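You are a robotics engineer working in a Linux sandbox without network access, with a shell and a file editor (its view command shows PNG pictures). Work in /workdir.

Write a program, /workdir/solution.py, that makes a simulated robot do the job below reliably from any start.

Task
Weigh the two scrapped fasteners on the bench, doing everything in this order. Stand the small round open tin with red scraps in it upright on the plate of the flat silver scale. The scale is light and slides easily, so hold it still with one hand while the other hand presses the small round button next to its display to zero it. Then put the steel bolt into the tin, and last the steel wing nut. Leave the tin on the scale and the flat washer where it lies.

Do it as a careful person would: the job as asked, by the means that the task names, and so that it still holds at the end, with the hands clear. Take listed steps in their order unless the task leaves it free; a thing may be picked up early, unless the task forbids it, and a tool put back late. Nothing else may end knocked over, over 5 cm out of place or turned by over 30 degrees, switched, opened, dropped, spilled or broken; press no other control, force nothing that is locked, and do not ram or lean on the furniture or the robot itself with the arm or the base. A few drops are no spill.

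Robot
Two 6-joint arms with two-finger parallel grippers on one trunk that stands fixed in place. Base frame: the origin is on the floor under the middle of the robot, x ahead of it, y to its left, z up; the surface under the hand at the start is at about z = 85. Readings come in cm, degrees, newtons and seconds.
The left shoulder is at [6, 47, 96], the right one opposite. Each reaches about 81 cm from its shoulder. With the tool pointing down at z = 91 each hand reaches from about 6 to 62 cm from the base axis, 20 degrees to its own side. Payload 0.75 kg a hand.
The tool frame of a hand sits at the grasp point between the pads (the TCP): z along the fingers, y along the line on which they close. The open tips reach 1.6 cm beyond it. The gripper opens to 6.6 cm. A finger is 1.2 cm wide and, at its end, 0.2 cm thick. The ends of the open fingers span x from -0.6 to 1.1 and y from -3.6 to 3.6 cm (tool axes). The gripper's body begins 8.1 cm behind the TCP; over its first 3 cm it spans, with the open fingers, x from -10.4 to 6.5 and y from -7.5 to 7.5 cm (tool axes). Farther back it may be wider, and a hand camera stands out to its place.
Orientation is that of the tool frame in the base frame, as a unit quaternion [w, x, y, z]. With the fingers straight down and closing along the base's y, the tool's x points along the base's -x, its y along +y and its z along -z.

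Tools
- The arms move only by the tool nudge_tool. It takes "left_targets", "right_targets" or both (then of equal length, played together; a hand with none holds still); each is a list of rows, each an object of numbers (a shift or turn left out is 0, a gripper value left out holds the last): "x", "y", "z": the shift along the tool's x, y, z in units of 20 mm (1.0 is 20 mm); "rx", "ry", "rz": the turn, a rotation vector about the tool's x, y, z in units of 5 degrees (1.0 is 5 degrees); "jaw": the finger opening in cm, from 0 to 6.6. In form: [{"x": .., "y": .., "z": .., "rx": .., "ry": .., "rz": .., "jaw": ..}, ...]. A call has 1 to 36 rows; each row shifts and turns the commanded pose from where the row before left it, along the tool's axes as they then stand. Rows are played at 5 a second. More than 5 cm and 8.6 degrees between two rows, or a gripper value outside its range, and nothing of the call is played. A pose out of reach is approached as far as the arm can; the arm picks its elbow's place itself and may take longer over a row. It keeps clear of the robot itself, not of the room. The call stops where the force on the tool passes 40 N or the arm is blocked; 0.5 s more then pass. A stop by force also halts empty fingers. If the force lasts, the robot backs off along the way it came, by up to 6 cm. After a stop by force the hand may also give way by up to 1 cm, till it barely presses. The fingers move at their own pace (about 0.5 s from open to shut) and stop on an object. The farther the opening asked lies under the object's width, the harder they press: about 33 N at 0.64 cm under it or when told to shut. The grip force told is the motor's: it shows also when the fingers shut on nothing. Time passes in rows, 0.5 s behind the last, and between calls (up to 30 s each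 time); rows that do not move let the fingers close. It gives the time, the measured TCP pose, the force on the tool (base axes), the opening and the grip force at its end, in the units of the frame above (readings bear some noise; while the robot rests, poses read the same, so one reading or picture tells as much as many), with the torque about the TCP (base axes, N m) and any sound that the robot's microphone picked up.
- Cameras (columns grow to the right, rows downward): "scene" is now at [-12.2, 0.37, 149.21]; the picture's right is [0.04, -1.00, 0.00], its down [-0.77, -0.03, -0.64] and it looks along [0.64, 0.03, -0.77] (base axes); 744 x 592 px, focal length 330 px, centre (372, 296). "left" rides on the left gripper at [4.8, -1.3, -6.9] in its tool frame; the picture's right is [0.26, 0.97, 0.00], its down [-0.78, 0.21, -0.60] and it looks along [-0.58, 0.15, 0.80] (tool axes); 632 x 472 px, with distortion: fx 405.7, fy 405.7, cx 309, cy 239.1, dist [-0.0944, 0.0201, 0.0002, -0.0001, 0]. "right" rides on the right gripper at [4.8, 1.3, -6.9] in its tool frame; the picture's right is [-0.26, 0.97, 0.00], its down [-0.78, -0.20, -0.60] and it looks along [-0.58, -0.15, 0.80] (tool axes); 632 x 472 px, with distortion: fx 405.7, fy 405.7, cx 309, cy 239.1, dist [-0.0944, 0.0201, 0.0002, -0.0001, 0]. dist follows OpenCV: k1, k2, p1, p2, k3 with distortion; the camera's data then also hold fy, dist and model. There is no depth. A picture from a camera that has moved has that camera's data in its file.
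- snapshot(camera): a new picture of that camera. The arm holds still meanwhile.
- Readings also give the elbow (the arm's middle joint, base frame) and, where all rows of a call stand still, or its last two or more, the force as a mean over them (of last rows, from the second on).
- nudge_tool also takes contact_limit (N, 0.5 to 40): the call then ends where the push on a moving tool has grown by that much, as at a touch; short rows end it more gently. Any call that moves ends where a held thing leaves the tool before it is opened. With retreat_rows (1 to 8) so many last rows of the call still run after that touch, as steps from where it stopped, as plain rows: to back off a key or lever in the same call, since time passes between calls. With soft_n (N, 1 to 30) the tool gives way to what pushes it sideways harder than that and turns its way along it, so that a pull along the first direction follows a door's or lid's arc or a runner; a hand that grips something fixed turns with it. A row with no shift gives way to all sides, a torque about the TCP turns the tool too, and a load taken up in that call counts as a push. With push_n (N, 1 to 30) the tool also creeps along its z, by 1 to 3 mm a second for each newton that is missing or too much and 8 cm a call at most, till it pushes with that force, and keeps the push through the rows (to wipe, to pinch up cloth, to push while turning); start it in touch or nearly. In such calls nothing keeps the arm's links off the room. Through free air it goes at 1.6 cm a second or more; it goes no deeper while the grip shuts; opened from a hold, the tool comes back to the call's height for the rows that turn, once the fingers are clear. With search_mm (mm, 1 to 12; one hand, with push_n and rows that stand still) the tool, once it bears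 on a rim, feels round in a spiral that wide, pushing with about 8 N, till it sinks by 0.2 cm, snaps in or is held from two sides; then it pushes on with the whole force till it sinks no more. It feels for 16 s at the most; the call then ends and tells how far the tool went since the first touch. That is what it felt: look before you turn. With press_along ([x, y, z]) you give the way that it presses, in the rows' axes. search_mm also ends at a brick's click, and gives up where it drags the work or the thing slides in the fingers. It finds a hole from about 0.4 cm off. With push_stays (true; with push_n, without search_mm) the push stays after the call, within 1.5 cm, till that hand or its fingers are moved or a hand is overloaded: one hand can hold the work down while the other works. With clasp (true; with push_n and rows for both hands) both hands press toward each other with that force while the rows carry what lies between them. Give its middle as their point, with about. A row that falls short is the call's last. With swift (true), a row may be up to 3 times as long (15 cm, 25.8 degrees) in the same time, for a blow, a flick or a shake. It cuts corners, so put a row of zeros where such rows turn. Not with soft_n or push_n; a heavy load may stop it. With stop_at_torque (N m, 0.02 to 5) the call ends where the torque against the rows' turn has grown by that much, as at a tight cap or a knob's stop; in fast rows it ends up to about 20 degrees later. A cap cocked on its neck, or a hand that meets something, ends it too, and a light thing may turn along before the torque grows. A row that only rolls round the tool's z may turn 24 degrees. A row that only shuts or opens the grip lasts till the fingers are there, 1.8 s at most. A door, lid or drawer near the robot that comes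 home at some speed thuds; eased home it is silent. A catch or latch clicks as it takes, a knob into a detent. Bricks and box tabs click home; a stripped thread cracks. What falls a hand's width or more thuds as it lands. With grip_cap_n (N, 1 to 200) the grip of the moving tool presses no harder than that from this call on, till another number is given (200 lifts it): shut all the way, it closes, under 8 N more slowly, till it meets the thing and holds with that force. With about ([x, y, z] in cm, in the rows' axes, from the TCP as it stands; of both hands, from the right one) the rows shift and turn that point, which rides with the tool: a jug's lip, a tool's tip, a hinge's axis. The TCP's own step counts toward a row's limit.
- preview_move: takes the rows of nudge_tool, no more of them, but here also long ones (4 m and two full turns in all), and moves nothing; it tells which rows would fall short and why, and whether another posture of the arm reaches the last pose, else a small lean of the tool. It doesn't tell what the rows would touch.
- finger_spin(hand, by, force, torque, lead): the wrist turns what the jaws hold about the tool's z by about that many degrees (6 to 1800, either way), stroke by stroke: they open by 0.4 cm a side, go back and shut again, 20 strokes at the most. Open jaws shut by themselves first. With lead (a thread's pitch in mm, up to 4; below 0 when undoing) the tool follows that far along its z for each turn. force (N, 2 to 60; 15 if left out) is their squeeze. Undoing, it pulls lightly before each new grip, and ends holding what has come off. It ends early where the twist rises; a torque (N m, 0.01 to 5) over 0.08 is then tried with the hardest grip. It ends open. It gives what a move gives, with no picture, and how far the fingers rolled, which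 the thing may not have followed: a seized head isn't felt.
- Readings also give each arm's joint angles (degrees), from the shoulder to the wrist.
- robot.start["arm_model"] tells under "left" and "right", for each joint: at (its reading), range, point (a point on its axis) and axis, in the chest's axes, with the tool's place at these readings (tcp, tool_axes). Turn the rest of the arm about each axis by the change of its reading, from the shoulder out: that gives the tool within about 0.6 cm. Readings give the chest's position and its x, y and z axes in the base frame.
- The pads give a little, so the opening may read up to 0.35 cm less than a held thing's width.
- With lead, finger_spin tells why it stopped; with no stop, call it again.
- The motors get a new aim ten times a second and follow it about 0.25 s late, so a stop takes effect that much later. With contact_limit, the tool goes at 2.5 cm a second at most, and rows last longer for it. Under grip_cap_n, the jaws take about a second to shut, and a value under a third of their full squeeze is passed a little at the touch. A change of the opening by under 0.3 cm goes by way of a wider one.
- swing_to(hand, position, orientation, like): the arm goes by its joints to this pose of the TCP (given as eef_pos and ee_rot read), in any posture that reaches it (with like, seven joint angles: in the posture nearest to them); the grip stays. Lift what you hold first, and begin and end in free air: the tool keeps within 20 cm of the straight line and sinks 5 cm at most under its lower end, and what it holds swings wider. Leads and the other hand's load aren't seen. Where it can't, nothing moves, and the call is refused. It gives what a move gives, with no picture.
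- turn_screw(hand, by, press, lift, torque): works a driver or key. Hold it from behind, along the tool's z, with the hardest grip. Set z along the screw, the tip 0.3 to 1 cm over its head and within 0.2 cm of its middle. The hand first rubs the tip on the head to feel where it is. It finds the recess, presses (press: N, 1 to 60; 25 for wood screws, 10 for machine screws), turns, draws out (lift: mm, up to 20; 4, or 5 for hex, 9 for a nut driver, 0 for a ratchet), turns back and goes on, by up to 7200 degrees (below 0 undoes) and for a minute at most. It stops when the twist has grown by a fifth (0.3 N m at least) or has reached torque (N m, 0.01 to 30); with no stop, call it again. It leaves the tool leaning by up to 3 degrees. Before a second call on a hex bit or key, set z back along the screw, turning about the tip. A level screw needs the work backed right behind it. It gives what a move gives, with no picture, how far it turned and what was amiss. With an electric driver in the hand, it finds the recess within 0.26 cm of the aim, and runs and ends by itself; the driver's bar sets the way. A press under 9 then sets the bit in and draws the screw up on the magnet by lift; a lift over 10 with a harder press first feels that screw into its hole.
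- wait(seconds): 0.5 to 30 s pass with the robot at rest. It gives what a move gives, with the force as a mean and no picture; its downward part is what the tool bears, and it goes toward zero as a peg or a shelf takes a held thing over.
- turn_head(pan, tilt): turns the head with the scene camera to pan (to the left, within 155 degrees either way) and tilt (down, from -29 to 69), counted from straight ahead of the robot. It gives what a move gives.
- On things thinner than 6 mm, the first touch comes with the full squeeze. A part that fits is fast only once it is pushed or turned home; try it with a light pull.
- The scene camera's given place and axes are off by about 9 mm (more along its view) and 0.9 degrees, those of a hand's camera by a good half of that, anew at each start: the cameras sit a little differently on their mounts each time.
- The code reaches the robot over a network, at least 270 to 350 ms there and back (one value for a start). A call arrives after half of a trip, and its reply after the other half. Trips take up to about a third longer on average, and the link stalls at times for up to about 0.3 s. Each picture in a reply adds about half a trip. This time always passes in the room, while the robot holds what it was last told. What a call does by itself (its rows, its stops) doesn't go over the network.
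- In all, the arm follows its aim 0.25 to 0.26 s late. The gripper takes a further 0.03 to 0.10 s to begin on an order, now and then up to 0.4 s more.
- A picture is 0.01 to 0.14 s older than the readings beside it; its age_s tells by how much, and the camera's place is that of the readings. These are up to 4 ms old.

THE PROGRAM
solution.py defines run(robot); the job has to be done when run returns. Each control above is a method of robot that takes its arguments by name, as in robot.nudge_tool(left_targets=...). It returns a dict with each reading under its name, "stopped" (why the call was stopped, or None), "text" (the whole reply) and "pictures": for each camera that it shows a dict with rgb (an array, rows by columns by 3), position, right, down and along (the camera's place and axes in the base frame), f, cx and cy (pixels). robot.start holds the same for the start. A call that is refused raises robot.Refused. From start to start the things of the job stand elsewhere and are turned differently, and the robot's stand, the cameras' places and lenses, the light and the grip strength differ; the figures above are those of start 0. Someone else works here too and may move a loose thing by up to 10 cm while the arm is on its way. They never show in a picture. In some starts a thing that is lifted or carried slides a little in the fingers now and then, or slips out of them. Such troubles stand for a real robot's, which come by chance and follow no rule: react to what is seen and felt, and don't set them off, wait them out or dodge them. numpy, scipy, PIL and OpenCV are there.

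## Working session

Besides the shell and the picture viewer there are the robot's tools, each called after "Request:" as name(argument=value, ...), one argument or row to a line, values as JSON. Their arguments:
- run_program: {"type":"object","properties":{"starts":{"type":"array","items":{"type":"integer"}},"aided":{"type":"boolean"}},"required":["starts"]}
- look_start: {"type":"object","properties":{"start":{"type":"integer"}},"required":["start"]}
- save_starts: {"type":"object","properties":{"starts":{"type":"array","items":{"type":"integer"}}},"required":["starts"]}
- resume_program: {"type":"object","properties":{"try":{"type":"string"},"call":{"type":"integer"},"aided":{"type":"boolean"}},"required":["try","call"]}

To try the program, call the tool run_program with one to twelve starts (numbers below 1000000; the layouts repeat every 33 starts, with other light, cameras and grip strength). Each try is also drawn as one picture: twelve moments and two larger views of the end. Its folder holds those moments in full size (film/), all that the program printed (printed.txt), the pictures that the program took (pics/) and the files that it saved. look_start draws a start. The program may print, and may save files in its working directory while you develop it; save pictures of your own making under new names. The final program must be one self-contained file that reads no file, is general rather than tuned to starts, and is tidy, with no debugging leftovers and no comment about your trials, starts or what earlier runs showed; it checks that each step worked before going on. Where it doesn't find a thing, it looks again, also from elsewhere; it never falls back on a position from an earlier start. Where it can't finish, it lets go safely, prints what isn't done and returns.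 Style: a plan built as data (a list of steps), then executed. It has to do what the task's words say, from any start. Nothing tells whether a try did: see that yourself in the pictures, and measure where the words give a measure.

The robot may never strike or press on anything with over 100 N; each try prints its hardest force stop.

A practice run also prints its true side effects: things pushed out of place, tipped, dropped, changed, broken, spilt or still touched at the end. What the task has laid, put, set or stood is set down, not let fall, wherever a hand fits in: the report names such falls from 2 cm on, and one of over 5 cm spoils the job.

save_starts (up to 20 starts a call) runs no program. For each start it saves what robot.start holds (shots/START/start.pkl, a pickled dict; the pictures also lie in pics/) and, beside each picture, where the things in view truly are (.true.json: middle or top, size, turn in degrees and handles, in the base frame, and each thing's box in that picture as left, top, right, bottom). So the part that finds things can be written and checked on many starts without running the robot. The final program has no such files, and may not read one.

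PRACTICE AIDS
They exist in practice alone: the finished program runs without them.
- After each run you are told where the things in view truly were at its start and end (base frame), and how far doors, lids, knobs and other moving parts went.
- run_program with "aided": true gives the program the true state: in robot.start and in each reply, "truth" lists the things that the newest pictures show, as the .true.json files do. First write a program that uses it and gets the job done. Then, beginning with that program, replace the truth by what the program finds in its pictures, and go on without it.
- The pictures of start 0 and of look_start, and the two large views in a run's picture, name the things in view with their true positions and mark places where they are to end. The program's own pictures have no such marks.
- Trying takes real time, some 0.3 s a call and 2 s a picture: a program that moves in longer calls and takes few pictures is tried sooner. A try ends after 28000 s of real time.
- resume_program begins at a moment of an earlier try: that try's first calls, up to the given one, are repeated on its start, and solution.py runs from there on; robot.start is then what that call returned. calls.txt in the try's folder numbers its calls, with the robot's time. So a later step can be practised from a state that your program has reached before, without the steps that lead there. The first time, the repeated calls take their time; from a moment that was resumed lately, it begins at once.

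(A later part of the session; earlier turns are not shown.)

```bash
cd /workdir && cat src/e_plan.py
```

```text
# ---------------------------------------------------------------- choosing how to grip

Way = namedtuple("Way", "cost above at jaw", defaults=[None])
NO_WAY = Way(np.inf, None, None)


def clearance(points, scale, tin, into_tin=False):
    """The least distance of these points from the scale and from the tin, or from its wall when reaching in."""
    radius = np.linalg.norm((points - tin[:3])[:, :2], axis=1)
    aside = TIN_RADIUS - 0.15 - 0.06 * (tin[2] - points[:, 2]) - radius if into_tin else radius - TIN_RADIUS
    from_scale = np.inf if scale is None else np.maximum(scale_gap(scale, points), points[:, 2] - PLATE).min()
    return min(np.maximum(aside, points[:, 2] - tin[2]).min(), from_scale)


def resting(pose, jaw, height):
    """The pose lowered or raised until the lowest part of the fingertips is at this height."""
    tips = pose.locate(np.concatenate([finger_shape(side, jaw, 0) for side in (-1, 1)]))
    return pose.shifted((height - tips[:, 2].min()) * UP)


def plan_part_grip(arm, part, place, scale, tin):
    """The most upright way to close the fingers across a fastener."""
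    on_bench = place[2] < PLATE
    leans = [(0, 0)] + list(itertools.product(range(4, 41, 4), range(0, 360, 20)))
    options = []
    for flip, twist, (lean, toward) in itertools.product((0, 180), part.twists, leans):
        yaw, toward = place[3] + flip + twist, arm.azimuth(place) + toward
        slant = lean * abs(np.sin(np.radians(toward - yaw)))
        roll = abs(wrap(yaw - arm.azimuth(place)))
        options.append((0.5 * lean + slant + 0.3 * abs(twist) + 0.01 * roll, yaw, lean, toward))
    for jaw, margin, penalty in ((PART_JAW, 1.2, 0), (NARROW_JAW, 0.2, 20)):
        shape = hand_shape(jaw)
        for cost, yaw, lean, toward in sorted(options):
            at = arm.posed(place[:3] - 0.3 * UP, yaw, lean * heading(toward))
            # The lower of two slanted fingers skids toward the fastener, so it starts farther off.
            at = at.drawn_back(-0.4).shifted(-1.3 * at.axes[2, 1] * at.axes[:, 1])
            at = resting(at, jaw, place[2] - PART_HEIGHT)
            above = at.drawn_back(5.0)
            if arm.reaches(at, 0.9) and arm.reaches(above, 0.5) and all(
                    clearance(pose.locate(shape), scale if on_bench else None, tin) > margin for pose in (at, above)):
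                return Way(cost + penalty, above, at, jaw)
    return NO_WAY


def held_shape(part, lean):
    """The corners of a fastener, in the frame of a tool that has gripped it with this forward lean."""
    length, width, height = part.half_size
    return TIP + box_points((-length, length), (-width, width), (-height, 0.0)) * [1, 0.5, 1] @ turn([0, -lean, 0])


def plan_insertion(arm, load, tin):
    """The way to bring a held fastener deepest into the tin without touching its wall."""
    shape = np.concatenate([hand_shape(RELEASE_JAW), load])
    outward = heading(arm.azimuth(tin))
    best = NO_WAY
    for lean, roll, offset in itertools.product(range(0, 40, 3), range(-120, 121, 30), (0.0, -0.4, 0.4, 0.8, 1.2)):
        rim = arm.posed(tin[:3] + offset * outward, arm.azimuth(tin) + roll, lean * outward)
        effort = 0.1 * lean + 0.003 * abs(roll) + 0.3 * abs(offset) + 0.8 * max(arm.overreach(rim) + 2.0, 0)
        hanging = tin[2] - rim.locate(load)[:, 2].min()
        for depth in np.arange(DEEPEST - 0.5 * hanging, SHALLOWEST, -0.25):
            cost = effort + 8 * (DEEPEST - depth) + 12 * max(2.2 - depth, 0)
            at = rim.shifted(-depth * UP)
            if cost >= best.cost or not arm.reaches(at, 0.2):
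                break
            if clearance(at.locate(shape), None, tin, True) > 0.45:
                best = Way(cost, arm.swung_up(at, depth + hanging + 2.0), at)
    return best


def wall_pinch(arm, tin, yaw, side, lean):
    """The pose that pinches the tin's wall, the tin to one side, the hand leaning along the wall."""
    along, inward = heading(yaw), side * heading(yaw + 90)
    depth = PINCH_DEPTH * np.cos(np.radians(lean))
    ahead = 0.5 * depth * np.tan(np.radians(lean))
    return arm.posed(tin[:3] - (TIN_RADIUS - 0.15) * inward + ahead * along - depth * UP, yaw,
                     lean * along + TIN_TAPER * inward)


def plan_tin_carry(arm, tin, goal):
    """The most upright pinch that reaches the tin and its goal: (cost, pinch at the tin, pinch at the goal)."""
    for lean in range(0, 40, 3):
        plans = []
        for side in (-1, 1):
            ends = []
            for place in (tin, goal):
                azimuth, options = arm.azimuth(place), []
                for yaw in azimuth + np.arange(-130, 131, 10):
                    pose = wall_pinch(arm, place, yaw, side, lean)
                    if arm.reaches(pose.at_height(max(tin[2], goal[2])), 0.3):
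                        far_side = -side * heading(yaw + 90)[0]
                        options.append((abs(yaw - azimuth) / 90 + 2 * far_side, (yaw, side, lean)))
                ends.append(min(options, default=(np.inf, None)))
            plans.append((ends[0][0] + ends[1][0], ends[0][1], ends[1][1]))
        awkwardness, start, end = min(plans, key=lambda plan: plan[0])
        if np.isfinite(awkwardness):
            return lean, start, end
    return np.inf, None, None


def plan_fingertip(arm, scale, spot, tin):
    """The way to set the shut fingertips on a spot of the scale, leaning away from the other hand."""
    point = on_thing(scale, spot)
    across, outward = heading(scale[3] - 90 * np.sign(spot[1])), heading(arm.azimuth(point))
    for lean in range(0, 45, 3):
        at = arm.posed(point, scale[3], lean * outward + max(20 - lean * outward @ across, 0) * across)
        tips = at.locate(np.concatenate([finger_shape(side, 0, 0) for side in (-1, 1)]))
        at = at.shifted(point - tips[tips[:, 2] < tips[:, 2].min() + 0.15].mean(0))
        above = at.drawn_back(1.5).at_height(at.tip[2] + 4.5)
        if arm.reaches(at.shifted(1.5 * UP), 0.5) and clearance(at.locate(hand_shape(0)), None, tin) > 0.5:
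            return Way(lean, above, at)
    raise StepFailed(f"the {arm.side} hand can't reach the scale")
```

```bash
cd /workdir && cat src/f_job.py
```

```text
# ---------------------------------------------------------------- the job

class Job:
    """The robot at the bench. `scale` and `tin` are where the scene camera saw them last."""

    def __init__(self, robot):
        self.robot, self.readings = robot, dict(robot.start)
        self.left, self.right = self.arms = [Arm(robot, self.readings, side) for side in ("left", "right")]
        self.head = self.scene = self.scale = self.tin = self.display = None
        self.last_seen, self.display_before = {}, {}

    def other(self, arm):
        return self.right if arm is self.left else self.left

    def nearest_arm(self, point):
        return min(self.arms, key=lambda arm: apart(point, arm.shoulder))

    def park(self, arm):
        """Move a hand aside, empty and wide open, where it hides nothing."""
        if arm.holds():
            self.put_back(arm)
        arm.picked_at = None
        aside = Pose(arm.shoulder + (19.0, 3.0 * np.sign(arm.shoulder[1]), 12.0))
        arm.travel(aside, SAFE_HEIGHT, 3.0)
        arm.set_jaw(WIDE_OPEN)

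    # Finding things

    def turn_head(self, head):
        if head != self.head:
            self.robot.turn_head(pan=head[0], tilt=head[1])
            self.head = head

    def scene_view(self):
        return View(self.robot.snapshot(camera="scene")["pictures"]["scene"])

    def survey(self, heads=HEAD_POSES):
        """Find the scale and the tin with the scene camera, turning the head until they show clearly."""
        for arm in self.arms:
            self.park(arm)
        looks = {}
        for head in heads:
            self.turn_head(head)
            looks[head] = read_scene(self.scene_view())
            if looks[head].support > 0.75:
                break
        head = max(looks, key=lambda head: looks[head].support)
        if looks[head].support < 0.6:
            raise StepFailed("the scale or the upright tin can't be seen")
        self.turn_head(head)
        self.scene, self.scale, self.tin, _ = looks[head]

    def check_scale_unmoved(self):
        view = self.scene_view()
        view.eye = self.scene.eye
        now = fit(view, SCALE_OUTLINE, self.scale)
        if now.support < 0.25 or apart(now.place, self.scale) > 0.8:
            raise StepFailed("the scale has been moved")

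    def tin_on_pan(self):
        local = (self.tin[:3] - on_thing(self.scale, PAN)) @ turn(self.scale[3] * UP)
        return np.abs(local[:2]).max() < (3.0 if self.display is None else 4.0)

    def scale_views(self, arm):
        """Hand camera views of the whole scale, each with the scale's place. They also calibrate that arm."""
        for distance, twist in ((26, 0), (28, 35), (28, -35)):
            expected = self.scale + arm.scene_offset
            arm.travel(arm.viewpoint(on_thing(expected, (-6.5, 0, 0)), distance, expected[3] + twist), SAFE_HEIGHT, 2.0)
            view = arm.look()
            sighting = find(view, SCALE_OUTLINE, expected, (13, 13), expected[3] + np.arange(-21, 22, 3),
                            height_doubt=2.0, tilt_doubt=5.0)
            if arm.calibrated and sighting.support > 0.55:
                place = arm.learn(view, sighting, PLATE)
                if apart(place, self.scale) > 5.5:
                    raise StepFailed("the scale has been moved")
                arm.scene_offset = (place - self.scale) * (1, 1, 0, 1)
                yield view, place

    def sight_scale(self, arm):
        for _, place in self.scale_views(arm):
            return place
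        raise StepFailed(f"the {arm.side} camera doesn't find the scale")

    def ready(self, arm):
        if not arm.scene_offset.any():
            self.sight_scale(arm)

    def sight_tin(self, arm, expected, half):
        """The rim's place for this hand, which may be a little higher or lower than it reads."""
        view = arm.look()
        sighting = max((find(view, TIN_OUTLINE, expected + (0, 0, rise, 0), (half, half), height_doubt=0.6,
                             tilt_doubt=1.2) for rise in (0.0, 0.8, -0.8)),
                       key=lambda found: found.support - 0.05 * abs(found.place[2] - expected[2]))
        if sighting.support < 0.55:
            raise StepFailed("the tin isn't where it was seen")
        return sighting.place

    def likely_spots(self, part, surface):
        """Where the scene camera suggests that a fastener lies, those far from the scale last."""
        blobs = spot_blobs(self.scene, BENCH_MIDDLE, BENCH_HALF, surface, self.scale, self.tin)
        blobs = [blob for blob in blobs if blob.width > 1.5 and blob.length < 9]
        blobs.sort(key=lambda blob: (apart(blob.place, self.scale) > 55, -blob.length if part is BOLT else blob.shade))
        return [blob.place for blob in blobs[:4]]

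    def plate_spots(self, part):
        corners = on_thing(self.scale, [(x, y, PART_HEIGHT) for x in (-6, 6) for y in (-6, 6)])
        return self.likely_spots(part, PLATE) + [np.r_[corner, 0] for corner in corners]

    def other_spots(self, part):
        """What the scene camera suggests with the head turned elsewhere, then spots all over the bench."""
        for head in HEAD_POSES[1:]:
            self.survey([head] + HEAD_POSES)
            yield from self.likely_spots(part, BENCH)
        spots = level_grid((42, 0, BENCH + PART_HEIGHT), (14, 45), 14).reshape(-1, 3)
        last = self.last_seen.get(part.name, self.scale)
        for spot in sorted(spots, key=lambda spot: apart(spot, last)):
            if scale_gap(self.scale, spot) > -4:
                yield np.r_[spot, 0]

    def sight_part(self, arm, part, near):
        view, scale = arm.look(), self.scale + arm.scene_offset
        sighting = find_scale_near(view, scale)
        offset = (sighting.place if sighting.support > 0.5 else scale) - self.scale
        surface = BENCH if near[2] < PLATE else PLATE
        return find_part(view, part, near, surface, self.scale + offset, self.tin + offset, part.name in self.last_seen)

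    def free_spot(self):
        """A clear spot on the bench that both hands reach, for passing a thing from one to the other."""
        step = 0.25
        grid = level_grid((*BENCH_MIDDLE, BENCH), BENCH_HALF, step)
        free = open_bench(self.scene, grid, step, self.scale, self.tin)
        for blob in spot_blobs(self.scene, BENCH_MIDDLE, BENCH_HALF, BENCH, self.scale, self.tin):
            free &= np.linalg.norm((grid - blob.place[:3])[..., :2], axis=-1) > 3.0
        room = cv2.distanceTransform(np.pad(free, 1).astype(np.uint8), cv2.DIST_L2, 3)[1:-1, 1:-1] * step
        stretch = np.max([np.linalg.norm((grid - arm.shoulder)[..., :2], axis=-1) for arm in self.arms], 0)
        return np.r_[grid.reshape(-1, 3)[(stretch + 5 * np.maximum(6.5 - room, 0)).argmin()], 0]

    # Handling things

    def grip(self, arm, name, squeeze, carry_height):
        arm.picked_at, arm.carry_height = arm.pose(), carry_height
        arm.set_jaw(0.0, grip_cap_n=squeeze)
        self.check_grip(arm, name)

    def check_grip(self, arm, name):
        if not arm.holds():
            raise StepFailed(f"the {name} isn't in the {arm.side} hand")

    def let_go(self, arm, opening):
        arm.set_jaw(opening)
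        arm.picked_at = None

    def set_down(self, arm, pose):
        """From above a pose, lower what the hand holds until it rests there, and let go."""
        arm.land(pose, 3.0, 0.7, leeway=0.6)
        self.let_go(arm, PINCH_JAW)
        arm.move(arm.pose().drawn_back(4.0), 1.5, 1.5)

    def put_back(self, arm):
        """Return what a hand holds to where it was picked up."""
        spot = arm.picked_at
        if apart(spot.tip, arm.pose().tip) > 2:
            arm.travel(spot.shifted(4.0 * UP), arm.carry_height, 1.5, 2.0)
        self.set_down(arm, spot)

    def recover(self):
        """Put back whatever is held and take both hands out of the way."""
        for arm in self.arms:
            for _ in range(3):
                try:
                    self.park(arm)
                    break
                except (StepFailed, self.robot.Refused) as trouble:
                    print(f"While backing off: {trouble}")

    # The tin

    def stand_tin(self):
        for _ in range(3):
            self.survey()
            if self.tin_on_pan():
                return
            self.carry_tin(*self.plan_tin_move())
        raise StepFailed("the tin doesn't stand on the plate")

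    def plan_tin_move(self):
        """The arm that moves the tin next, and where to: the plate or, if that is too far, a spot on the way."""
        pan = on_thing(self.scale, PAN)
        pull = -sum(max(apart(pan, arm.shoulder) - 58, 0) * heading(arm.azimuth(pan)) for arm in self.arms)
        most = np.interp(apart(pan, self.nearest_arm(pan).shoulder), (63, 68), (1.4, 1.8))
        goal = np.r_[pan + pull * most / max(np.linalg.norm(pull), most) + TIN_HEIGHT * UP, 0]
        arm = self.nearest_arm(self.tin)
        self.ready(arm)
        leans = [plan_tin_carry(each, self.tin + each.scene_offset, goal + each.scene_offset)[0]
                 for each in (arm, self.other(arm))]
        if leans[1] + 10 < leans[0]:
            self.park(arm)
            return self.other(arm), goal
        return arm, goal if leans[0] <= MAX_TIN_LEAN else self.free_spot() + (0, 0, TIN_HEIGHT, 0)

    def carry_tin(self, arm, goal):
        self.ready(arm)
        tin, goal = self.tin + arm.scene_offset, goal + arm.scene_offset
        arm.travel(arm.viewpoint(tin, 21), SAFE_HEIGHT, 2.0)
        tin = self.sight_tin(arm, tin, 12)
        arm.set_jaw(PINCH_JAW)
        _, start, end = plan_tin_carry(arm, tin, goal)
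        if start is None:
            raise StepFailed("the tin or its goal is out of reach")
        arm.travel(wall_pinch(arm, tin, *start).drawn_back(PINCH_DEPTH + 3.3), SAFE_HEIGHT)
        seen = self.sight_tin(arm, tin, 4)
        if apart(seen, tin) > 2:
            raise StepFailed("the tin has been moved")
        pinch = wall_pinch(arm, seen, *start)
        above = pinch.drawn_back(PINCH_DEPTH + 1.3)
        arm.move(above, 0.3)
        if arm.lower(above, pinch) > 0.9:
            raise StepFailed("the fingers didn't get astride the tin's wall")
        foot_to_tip = arm.pose().tip[2] - seen[2] + TIN_HEIGHT
        self.grip(arm, "tin", TIN_SQUEEZE, PLATE + 2.6 + foot_to_tip)

        landing = wall_pinch(arm, goal, *end).at_height(goal[2] - TIN_HEIGHT + foot_to_tip)
        arm.move(arm.pose().at_height(arm.carry_height), 0.5, 1.2)
        self.check_grip(arm, "tin")
        corner = arm.pose().toward(landing.at_height(arm.carry_height), 0.6)
        corner.tip[0] = min(corner.tip[0], pinch.tip[0])
        for pose in (corner, landing.at_height(arm.carry_height)):
            arm.move(pose, 1.5, 2.0)
            self.check_grip(arm, "tin")
        self.check_scale_unmoved()
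        self.set_down(arm, landing)

    # The scale

    def touch_scale(self, arm, scale, spot, force, **options):
        """Set a hand's shut fingertips on a spot of the scale."""
        tin = self.tin + arm.scene_offset
        arm.set_jaw(0.0)
        arm.travel(plan_fingertip(arm, scale, spot, tin).above, SAFE_HEIGHT)
        sighting = find_scale_near(arm.look(), scale)
        if sighting.support < 0.5:
            raise StepFailed("the scale isn't where it was seen")
        at = plan_fingertip(arm, sighting.place, spot, tin).at
        if abs(arm.land(at, force, **options)) > 1.2:
            raise StepFailed(f"the {arm.side} hand didn't meet the scale")
        return sighting.place

    def zero_scale(self):
        self.stand_tin()
        presser, holder = self.right, self.left
        scale = self.sight_scale(presser)
        self.park(presser)
        self.touch_scale(holder, self.sight_scale(holder), HOLD_SPOT, 6.0, push_stays=True)
        self.touch_scale(presser, scale, BUTTON, 4.0)
        presser.move(presser.pose().at_height(PLATE + 5.0), 1.5)
        self.robot.wait(seconds=2.0)
        self.park(presser)
        self.display = self.look_at_display(presser)
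        if not shows_zero(self.display):
            raise StepFailed("the display doesn't show zero")

    def look_at_display(self, first):
        """The text on the display, from the first view without glare or else from the one with least."""
        best = Text(np.inf, None)
        for arm in (first, self.other(first)):
            self.park(self.other(arm))
            for view, scale in self.scale_views(arm):
                best = min(best, read_display(view, scale), key=lambda text: text.glare)
                if best.glare < 0.33:
                    return best.ink
        if best.ink is None:
            raise StepFailed("the display can't be read")
        return best.ink

    def weight_added(self, part, arm):
        """Whether the display has changed since the fastener's turn came."""
        self.display = self.look_at_display(arm)
        return not same_text(self.display, self.display_before[part.name])

    # The fasteners

    def put_in_tin(self, part):
        self.display_before.setdefault(part.name, self.display)
        for _ in range(3):
            self.stand_tin()
            place = self.find_fastener(part, self.likely_spots(part, BENCH))
            if place is None and part.name in self.last_seen and self.weight_added(part, self.right):
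                # It has left the fingers over the scale, so it is in the tin unless it lies on the plate.
                place = self.find_fastener(part, self.plate_spots(part))
                if place is None:
                    return
            if place is None:
                place = self.find_fastener(part, self.other_spots(part))
            if place is None:
                raise StepFailed(f"the {part.name} can't be found")
            arm, relay = self.choose_arm(part, place)
            load = self.pick_up(arm, part, place + arm.scene_offset)
            if relay:
                self.pass_on(arm, part)
            else:
                self.insert(arm, part, load)
                if self.weight_added(part, arm):
                    return
                raise StepFailed(f"the display shows no weight of the {part.name}")
        raise StepFailed(f"the {part.name} is still on the bench")

    def choose_arm(self, part, place):
        """The arm that picks a fastener up, and whether it had better pass it on to the other arm."""
        grips, insertions = {}, {}
        for arm in self.arms:
            scale, tin = self.scale + arm.scene_offset, self.tin + arm.scene_offset
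            grips[arm] = plan_part_grip(arm, part, place + arm.scene_offset, scale, tin).cost
            doubt = 0.4 * np.r_[heading(arm.azimuth(tin)), 0]
            insertions[arm] = plan_insertion(arm, held_shape(part, 0), tin + doubt).cost
        options = [(grips[arm] + (RELAY_COST + insertions[self.other(arm)] if relay else insertions[arm]), arm, relay)
                   for arm in self.arms for relay in (False, True)]
        cost, arm, relay = min(options, key=lambda option: option[0])
        if not np.isfinite(cost):
            raise StepFailed(f"the {part.name} lies where no hand can grip it")
        return arm, relay

    def find_fastener(self, part, spots):
        """Look closely at these spots until the fastener shows; its place as the scene camera counts, or None."""
        for spot in spots:
            arm = self.nearest_arm(spot)
            if apart(spot, arm.shoulder) < MAX_REACH:
                self.park(self.other(arm))
                arm.travel(arm.viewpoint(spot + arm.scene_offset, 21), SAFE_HEIGHT, 2.0)
                place = self.sight_part(arm, part, spot + arm.scene_offset)
                if place is not None:
                    return place - arm.scene_offset
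        return None

    def pick_up(self, arm, part, place):
        """Returns the held fastener's shape in the tool frame."""
        scale, tin = self.scale + arm.scene_offset, self.tin + arm.scene_offset
        self.park(self.other(arm))
        arm.set_jaw(PART_JAW)
        for _ in range(3):
            way = plan_part_grip(arm, part, place, scale, tin)
            if way is NO_WAY:
                raise StepFailed(f"the {part.name} lies out of the {arm.side} hand's reach")
            arm.travel(way.above, SAFE_HEIGHT, 0.6)
            before, place = place, self.sight_part(arm, part, place)
            if place is None:
                raise StepFailed(f"the {part.name} isn't where it was seen")
            twist = wrap(place[3] - before[3], 180)
            if apart(place, before) < 1.5 and abs(twist) < 20:
                break
        at = Pose(way.at.tip + place[:3] - before[:3], way.at.yaw + twist, way.at.lean)
        arm.set_jaw(way.jaw)
        self.last_seen[part.name] = place
        if abs(arm.land(at, 3.0)) > 1.5:
            raise StepFailed(f"the fingers didn't get down beside the {part.name}")
        if abs(at.axes[2, 1]) > 0.1:
            # Slanted fingers leave the bench as they close, so they follow it down once more.
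            arm.set_jaw(1.8)
            arm.touch_down(at.tip[2], 3.0)
        self.grip(arm, part.name, FULL_SQUEEZE, SAFE_HEIGHT + 0.5)
        if arm.read("finger_gap") > part.thickest:
            raise StepFailed(f"the {part.name} sits awry in the fingers")
        arm.move(arm.pose().drawn_back(3.0), 1.2, 1.5)
        self.check_grip(arm, part.name)
        return held_shape(part, at.lean @ heading(at.yaw)[:2])

    def pass_on(self, arm, part):
        spot = self.free_spot() + arm.scene_offset
        grip = arm.picked_at
        twist = wrap(arm.azimuth(spot) - arm.azimuth(grip.tip))
        landing = Pose((*spot[:2], grip.tip[2] if grip.tip[2] < PLATE else grip.tip[2] - PLATE + BENCH),
                       grip.yaw + twist, turn(twist * UP)[:2, :2] @ grip.lean)
        clear_way = scale_gap(self.scale + arm.scene_offset, np.linspace(grip.tip, landing.tip, 20)).min() > 7
        arm.travel(landing.shifted(4.0 * UP), BENCH + 5.0 if clear_way else arm.carry_height, 1.5, 2.0)
        self.check_grip(arm, part.name)
        self.set_down(arm, landing)
        self.last_seen[part.name] = spot

    def insert(self, arm, part, load):
        tin = self.tin + arm.scene_offset
        way = plan_insertion(arm, load, tin)
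        if way is NO_WAY:
            raise StepFailed(f"the {arm.side} hand can't reach into the tin")
        arm.travel(way.above, arm.carry_height, 1.0, 2.0)
        self.check_grip(arm, part.name)
        seen = self.sight_tin(arm, tin, 4)
        arm.scene_offset[:2] = (seen - self.tin)[:2]
        way = plan_insertion(arm, load, seen)
        if way is NO_WAY:
            raise StepFailed(f"the {arm.side} hand can't reach into the tin")
        arm.move(way.above, 0.35, 1.5)
        short = arm.lower(way.above, way.at)
        self.check_grip(arm, part.name)
        if short > 2.0:
            arm.move(way.above)
            raise StepFailed(f"the {part.name} met something on its way into the tin")
        self.let_go(arm, min(arm.read("finger_gap") + 0.8, RELEASE_JAW + 0.3))
        arm.move(way.above, 1.5, 1.5)
        arm.move(way.above.at_height(SAFE_HEIGHT), 1.5)
        arm.set_jaw(WIDE_OPEN)

    def clear_hands(self):
        self.survey()
        if not self.tin_on_pan():
            raise StepFailed("the tin no longer stands on the plate")


Step = namedtuple("Step", "goal action arguments")
PLAN = [
    Step("stand the tin on the scale", Job.stand_tin, ()),
    Step("hold the scale and zero it", Job.zero_scale, ()),
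    Step("put the bolt into the tin", Job.put_in_tin, (BOLT,)),
    Step("put the wing nut into the tin", Job.put_in_tin, (WING_NUT,)),
    Step("leave the tin on the scale with the hands clear", Job.clear_hands, ()),
]


def run(robot):
    job = Job(robot)
    for index, step in enumerate(PLAN):
        for _ in range(ATTEMPTS):
            try:
                step.action(job, *step.arguments)
                print(f"Done: {step.goal}")
                break
            except (StepFailed, robot.Refused) as trouble:
                print(f"Trying to {step.goal}: {trouble}")
                job.recover()
        else:
            print("Not done: " + "; ".join(step.goal for step in PLAN[index:]))
            return
```

Request:
run_program(
  starts=[1001,228,294,195],
)

```text
start 1001: the program ran to its end; ended at 352 s after 197 calls; force stops 0; side effects: none; picture: runs/036_start1001/film.png
truly, at the start (base frame, cm): scrap tin middle [33.4, 56.5, 88.5], turned 75.0 degrees; check scale pan top [36.1, 17.5, 86.8], turned -96.0 degrees; check scale middle [34.3, 17.7, 85.9], turned -96.0 degrees; check scale tare button middle [25.1, 13.2, 86.9], slid to -0.0 (shut 0.0, open 0.2); bolt middle [44.0, -9.4, 85.9], turned -32.0 degrees; wing nut middle [56.1, 3.5, 86.0], turned 130.0 degrees; washer middle [27.0, 37.0, 85.1], turned -90.0 degrees; used post cap middle [35.2, 55.4, 86.0], turned 75.0 degrees; used post cap middle [33.4, 56.5, 86.0], turned 75.0 degrees; used post cap middle [31.6, 57.6, 86.0], turned 75.0 degrees
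truly, at the end (base frame, cm): scrap tin middle [35.3, 15.9, 90.3], turned 56.0 degrees; check scale middle [34.3, 17.7, 85.9], turned -96.0 degrees; check scale tare button middle [25.2, 13.2, 86.9], slid to -0.0 (shut 0.0, open 0.2); bolt middle [35.1, 16.3, 89.1], turned -48.0 degrees; wing nut middle [34.4, 14.9, 88.2], turned 145.0 degrees; washer middle [27.0, 37.0, 85.1], turned -90.0 degrees; used post cap middle [35.0, 17.6, 87.8], turned 56.0 degrees; used post cap middle [36.6, 16.3, 87.8], turned 59.0 degrees; used post cap middle [37.6, 14.6, 87.8], turned 64.0 degrees; dark tray middle [61.5, 53.0, 87.5], turned -88.0 degrees
truly, parts that move: check scale tare button slides from 0 (shut) to 2 (open) mm: -0 at the start, -0 to 2 on the way, -0 at the end; right bench drawer slides from 0 (shut) to 380 (open) mm: 0 at the start, 0 to 0 on the way, 0 at the end; lane dial turns from -135 (shut) to 135 (open) degrees: -135 at the start, -135 to -135 on the way, -135 at the end; direction dial turns from -40 (shut) to 40 (open) degrees: 40 at the start, 40 to 40 on the way, 40 at the end; power switch of the date coder turns from 8 (shut) to -8 (open) degrees: 8 at the start, 8 to 8 on the way, 8 at the end; lever of the date coder turns from 90 (shut) to 0 (open) degrees: 90 at the start, 90 to 90 on the way, 90 at the end; clamp dial turns from -40 (shut) to 40 (open) degrees: -40 at the start, -40 to -40 on the way, -40 at the end
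Done: stand the tin on the scale
Done: hold the scale and zero it
Done: put the bolt into the tin
Done: put the wing nut into the tin
Done: leave the tin on the scale with the hands clear

start 228: the program ran to its end; ended at 533 s after 289 calls; force stops 3, the hardest at 40 N; side effects: none; picture: runs/036_start228/film.png
truly, at the start (base frame, cm): scrap tin middle [42.5, 47.8, 88.5], turned 177.0 degrees; check scale pan top [47.4, 15.0, 86.8], turned -78.0 degrees; check scale middle [45.6, 14.6, 85.9], turned -78.0 degrees; check scale tare button middle [38.4, 7.4, 86.9], slid to -0.0 (shut 0.0, open 0.2); bolt middle [45.9, -20.3, 85.9], turned -25.0 degrees; wing nut middle [53.5, -14.0, 86.0], turned 115.0 degrees; washer middle [32.0, 31.9, 85.1], turned -90.0 degrees; used post cap middle [42.5, 47.8, 86.0], turned 177.0 degrees; used post cap middle [43.2, 49.8, 86.0], turned 177.0 degrees; right bench drawer middle [42.9, 5.0, 71.9], slid to 0.0 (shut 0.0, open 38.0)
truly, at the end (base frame, cm): scrap tin middle [46.6, 14.3, 90.3], turned -177.0 degrees; check scale middle [45.6, 14.6, 85.9], turned -78.0 degrees; check scale tare button middle [38.4, 7.4, 86.9], slid to -0.0 (shut 0.0, open 0.2); bolt middle [46.5, 15.0, 88.4], turned -45.0 degrees; wing nut middle [45.1, 14.3, 88.4], turned -129.0 degrees; washer middle [32.0, 31.9, 85.1], turned -90.0 degrees
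truly, parts that move: check scale tare button slides from 0 (shut) to 2 (open) mm: -0 at the start, -0 to 2 on the way, -0 at the end; right bench drawer slides from 0 (shut) to 380 (open) mm: 0 at the start, 0 to 0 on the way, 0 at the end; lane dial turns from -135 (shut) to 135 (open) degrees: -135 at the start, -135 to -135 on the way, -135 at the end; direction dial turns from -40 (shut) to 40 (open) degrees: 40 at the start, 40 to 40 on the way, 40 at the end; START key slides from 0 (shut) to 5 (open) mm: -0 at the start, -0 to -0 on the way, -0 at the end; power switch of the date coder turns from 8 (shut) to -8 (open) degrees: 8 at the start, 8 to 8 on the way, 8 at the end; clamp dial turns from -40 (shut) to 40 (open) degrees: -40 at the start, -40 to -40 on the way, -40 at the end
Done: stand the tin on the scale
Done: hold the scale and zero it
Trying to put the bolt into the tin: the bolt isn't in the left hand
Done: put the bolt into the tin
Done: put the wing nut into the tin
Done: leave the tin on the scale with the hands clear

start 294: the program ran to its end; ended at 434 s after 245 calls; force stops 0; side effects: none; picture: runs/036_start294/film.png
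truly, at the start (base frame, cm): scrap tin middle [42.5, 47.8, 88.5], turned 177.0 degrees; check scale pan top [47.4, 15.0, 86.8], turned -78.0 degrees; check scale middle [45.6, 14.6, 85.9], turned -78.0 degrees; check scale tare button middle [38.4, 7.4, 86.9], slid to -0.0 (shut 0.0, open 0.2); bolt middle [45.9, -20.3, 85.9], turned -25.0 degrees; wing nut middle [53.5, -14.0, 86.0], turned 115.0 degrees; washer middle [32.0, 31.9, 85.1], turned -90.0 degrees; used post cap middle [42.5, 47.8, 86.0], turned 177.0 degrees; used post cap middle [43.2, 49.8, 86.0], turned 177.0 degrees
truly, at the end (base frame, cm): scrap tin middle [45.9, 14.1, 90.3], turned 180.0 degrees; check scale pan top [47.4, 15.0, 86.8], turned -78.0 degrees; check scale middle [45.6, 14.6, 85.9], turned -78.0 degrees; check scale tare button middle [38.4, 7.4, 86.9], slid to -0.0 (shut 0.0, open 0.2); bolt middle [46.1, 14.8, 88.8], turned -40.0 degrees; wing nut middle [43.7, 14.6, 88.3], turned -122.0 degrees; washer middle [32.0, 31.9, 85.1], turned -90.0 degrees
truly, parts that move: check scale tare button slides from 0 (shut) to 2 (open) mm: -0 at the start, -0 to 2 on the way, -0 at the end; right bench drawer slides from 0 (shut) to 380 (open) mm: 0 at the start, 0 to 0 on the way, 0 at the end; lane dial turns from -135 (shut) to 135 (open) degrees: -135 at the start, -135 to -135 on the way, -135 at the end; direction dial turns from -40 (shut) to 40 (open) degrees: 40 at the start, 40 to 40 on the way, 40 at the end; START key slides from 0 (shut) to 5 (open) mm: -0 at the start, -0 to -0 on the way, -0 at the end; power switch of the date coder turns from 8 (shut) to -8 (open) degrees: 8 at the start, 8 to 8 on the way, 8 at the end; clamp dial turns from -40 (shut) to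 40 (open) degrees: -40 at the start, -40 to -40 on the way, -40 at the end
Done: stand the tin on the scale
Done: hold the scale and zero it
Done: put the bolt into the tin
Done: put the wing nut into the tin
Done: leave the tin on the scale with the hands clear

start 195: the program ran to its end; ended at 437 s after 239 calls; force stops 0; side effects: none; picture: runs/036_start195/film.png
truly, at the start (base frame, cm): scrap tin middle [42.5, 47.8, 88.5], turned 177.0 degrees; check scale pan top [47.4, 15.0, 86.8], turned -78.0 degrees; check scale middle [45.6, 14.6, 85.9], turned -78.0 degrees; check scale tare button middle [38.4, 7.4, 86.9], slid to -0.0 (shut 0.0, open 0.2); bolt middle [45.9, -20.3, 85.9], turned -25.0 degrees; wing nut middle [53.5, -14.0, 86.0], turned 115.0 degrees; washer middle [32.0, 31.9, 85.1], turned -90.0 degrees; used post cap middle [42.5, 47.8, 86.0], turned 177.0 degrees; used post cap middle [43.2, 49.8, 86.0], turned 177.0 degrees; right bench drawer middle [42.9, 5.0, 71.9], slid to 0.0 (shut 0.0, open 38.0)
truly, at the end (base frame, cm): scrap tin middle [46.3, 14.0, 90.3], turned 171.0 degrees; check scale pan top [47.4, 15.0, 86.8], turned -78.0 degrees; check scale middle [45.6, 14.6, 85.9], turned -78.0 degrees; check scale tare button middle [38.4, 7.4, 86.9], slid to -0.0 (shut 0.0, open 0.2); bolt middle [46.2, 15.0, 88.9], turned -39.0 degrees; wing nut middle [45.7, 13.2, 88.5], turned 147.0 degrees; washer middle [32.0, 31.9, 85.1], turned -90.0 degrees
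truly, parts that move: check scale tare button slides from 0 (shut) to 2 (open) mm: -0 at the start, -0 to 1.7 on the way, -0 at the end; right bench drawer slides from 0 (shut) to 380 (open) mm: 0 at the start, 0 to 0 on the way, 0 at the end; lane dial turns from -135 (shut) to 135 (open) degrees: -135 at the start, -135 to -135 on the way, -135 at the end; direction dial turns from -40 (shut) to 40 (open) degrees: 40 at the start, 40 to 40 on the way, 40 at the end; START key slides from 0 (shut) to 5 (open) mm: -0 at the start, -0 to -0 on the way, -0 at the end; power switch of the date coder turns from 8 (shut) to -8 (open) degrees: 8 at the start, 8 to 8 on the way, 8 at the end; clamp dial turns from -40 (shut) to 40 (open) degrees: -40 at the start, -40 to -40 on the way, -40 at the end
Done: stand the tin on the scale
Done: hold the scale and zero it
Done: put the bolt into the tin
Done: put the wing nut into the tin
Done: leave the tin on the scale with the hands clear
```

```bash
cd /workdir && cat dev/last.py; python dev/last.py runs/036_*; ls runs | tail -8
```

```text
"""Tile the last hand camera picture (the display reading) of each run."""
import sys,glob,cv2,numpy as np
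ims=[]
for d in sys.argv[1:]:
    f=sorted(glob.glob(d+'/pics/*_left.png')+glob.glob(d+'/pics/*_right.png'),key=lambda f:int(f.split('/')[-1].split('_')[0]))[-1]
    im=cv2.resize(cv2.imread(f)[:400,50:582],(426,320),interpolation=cv2.INTER_AREA)
    cv2.putText(im,d.split('start')[1],(2,310),0,.8,(255,0,255),2);ims.append(im)
while len(ims)%4: ims.append(ims[0]*0)
cv2.imwrite('/workdir/pics/last.png',np.vstack([np.hstack(ims[i:i+4]) for i in range(0,len(ims),4)]))
034_start1007
034_start1008
034_start1009
034_start1010
036_start1001
036_start195
036_start228
036_start294
```

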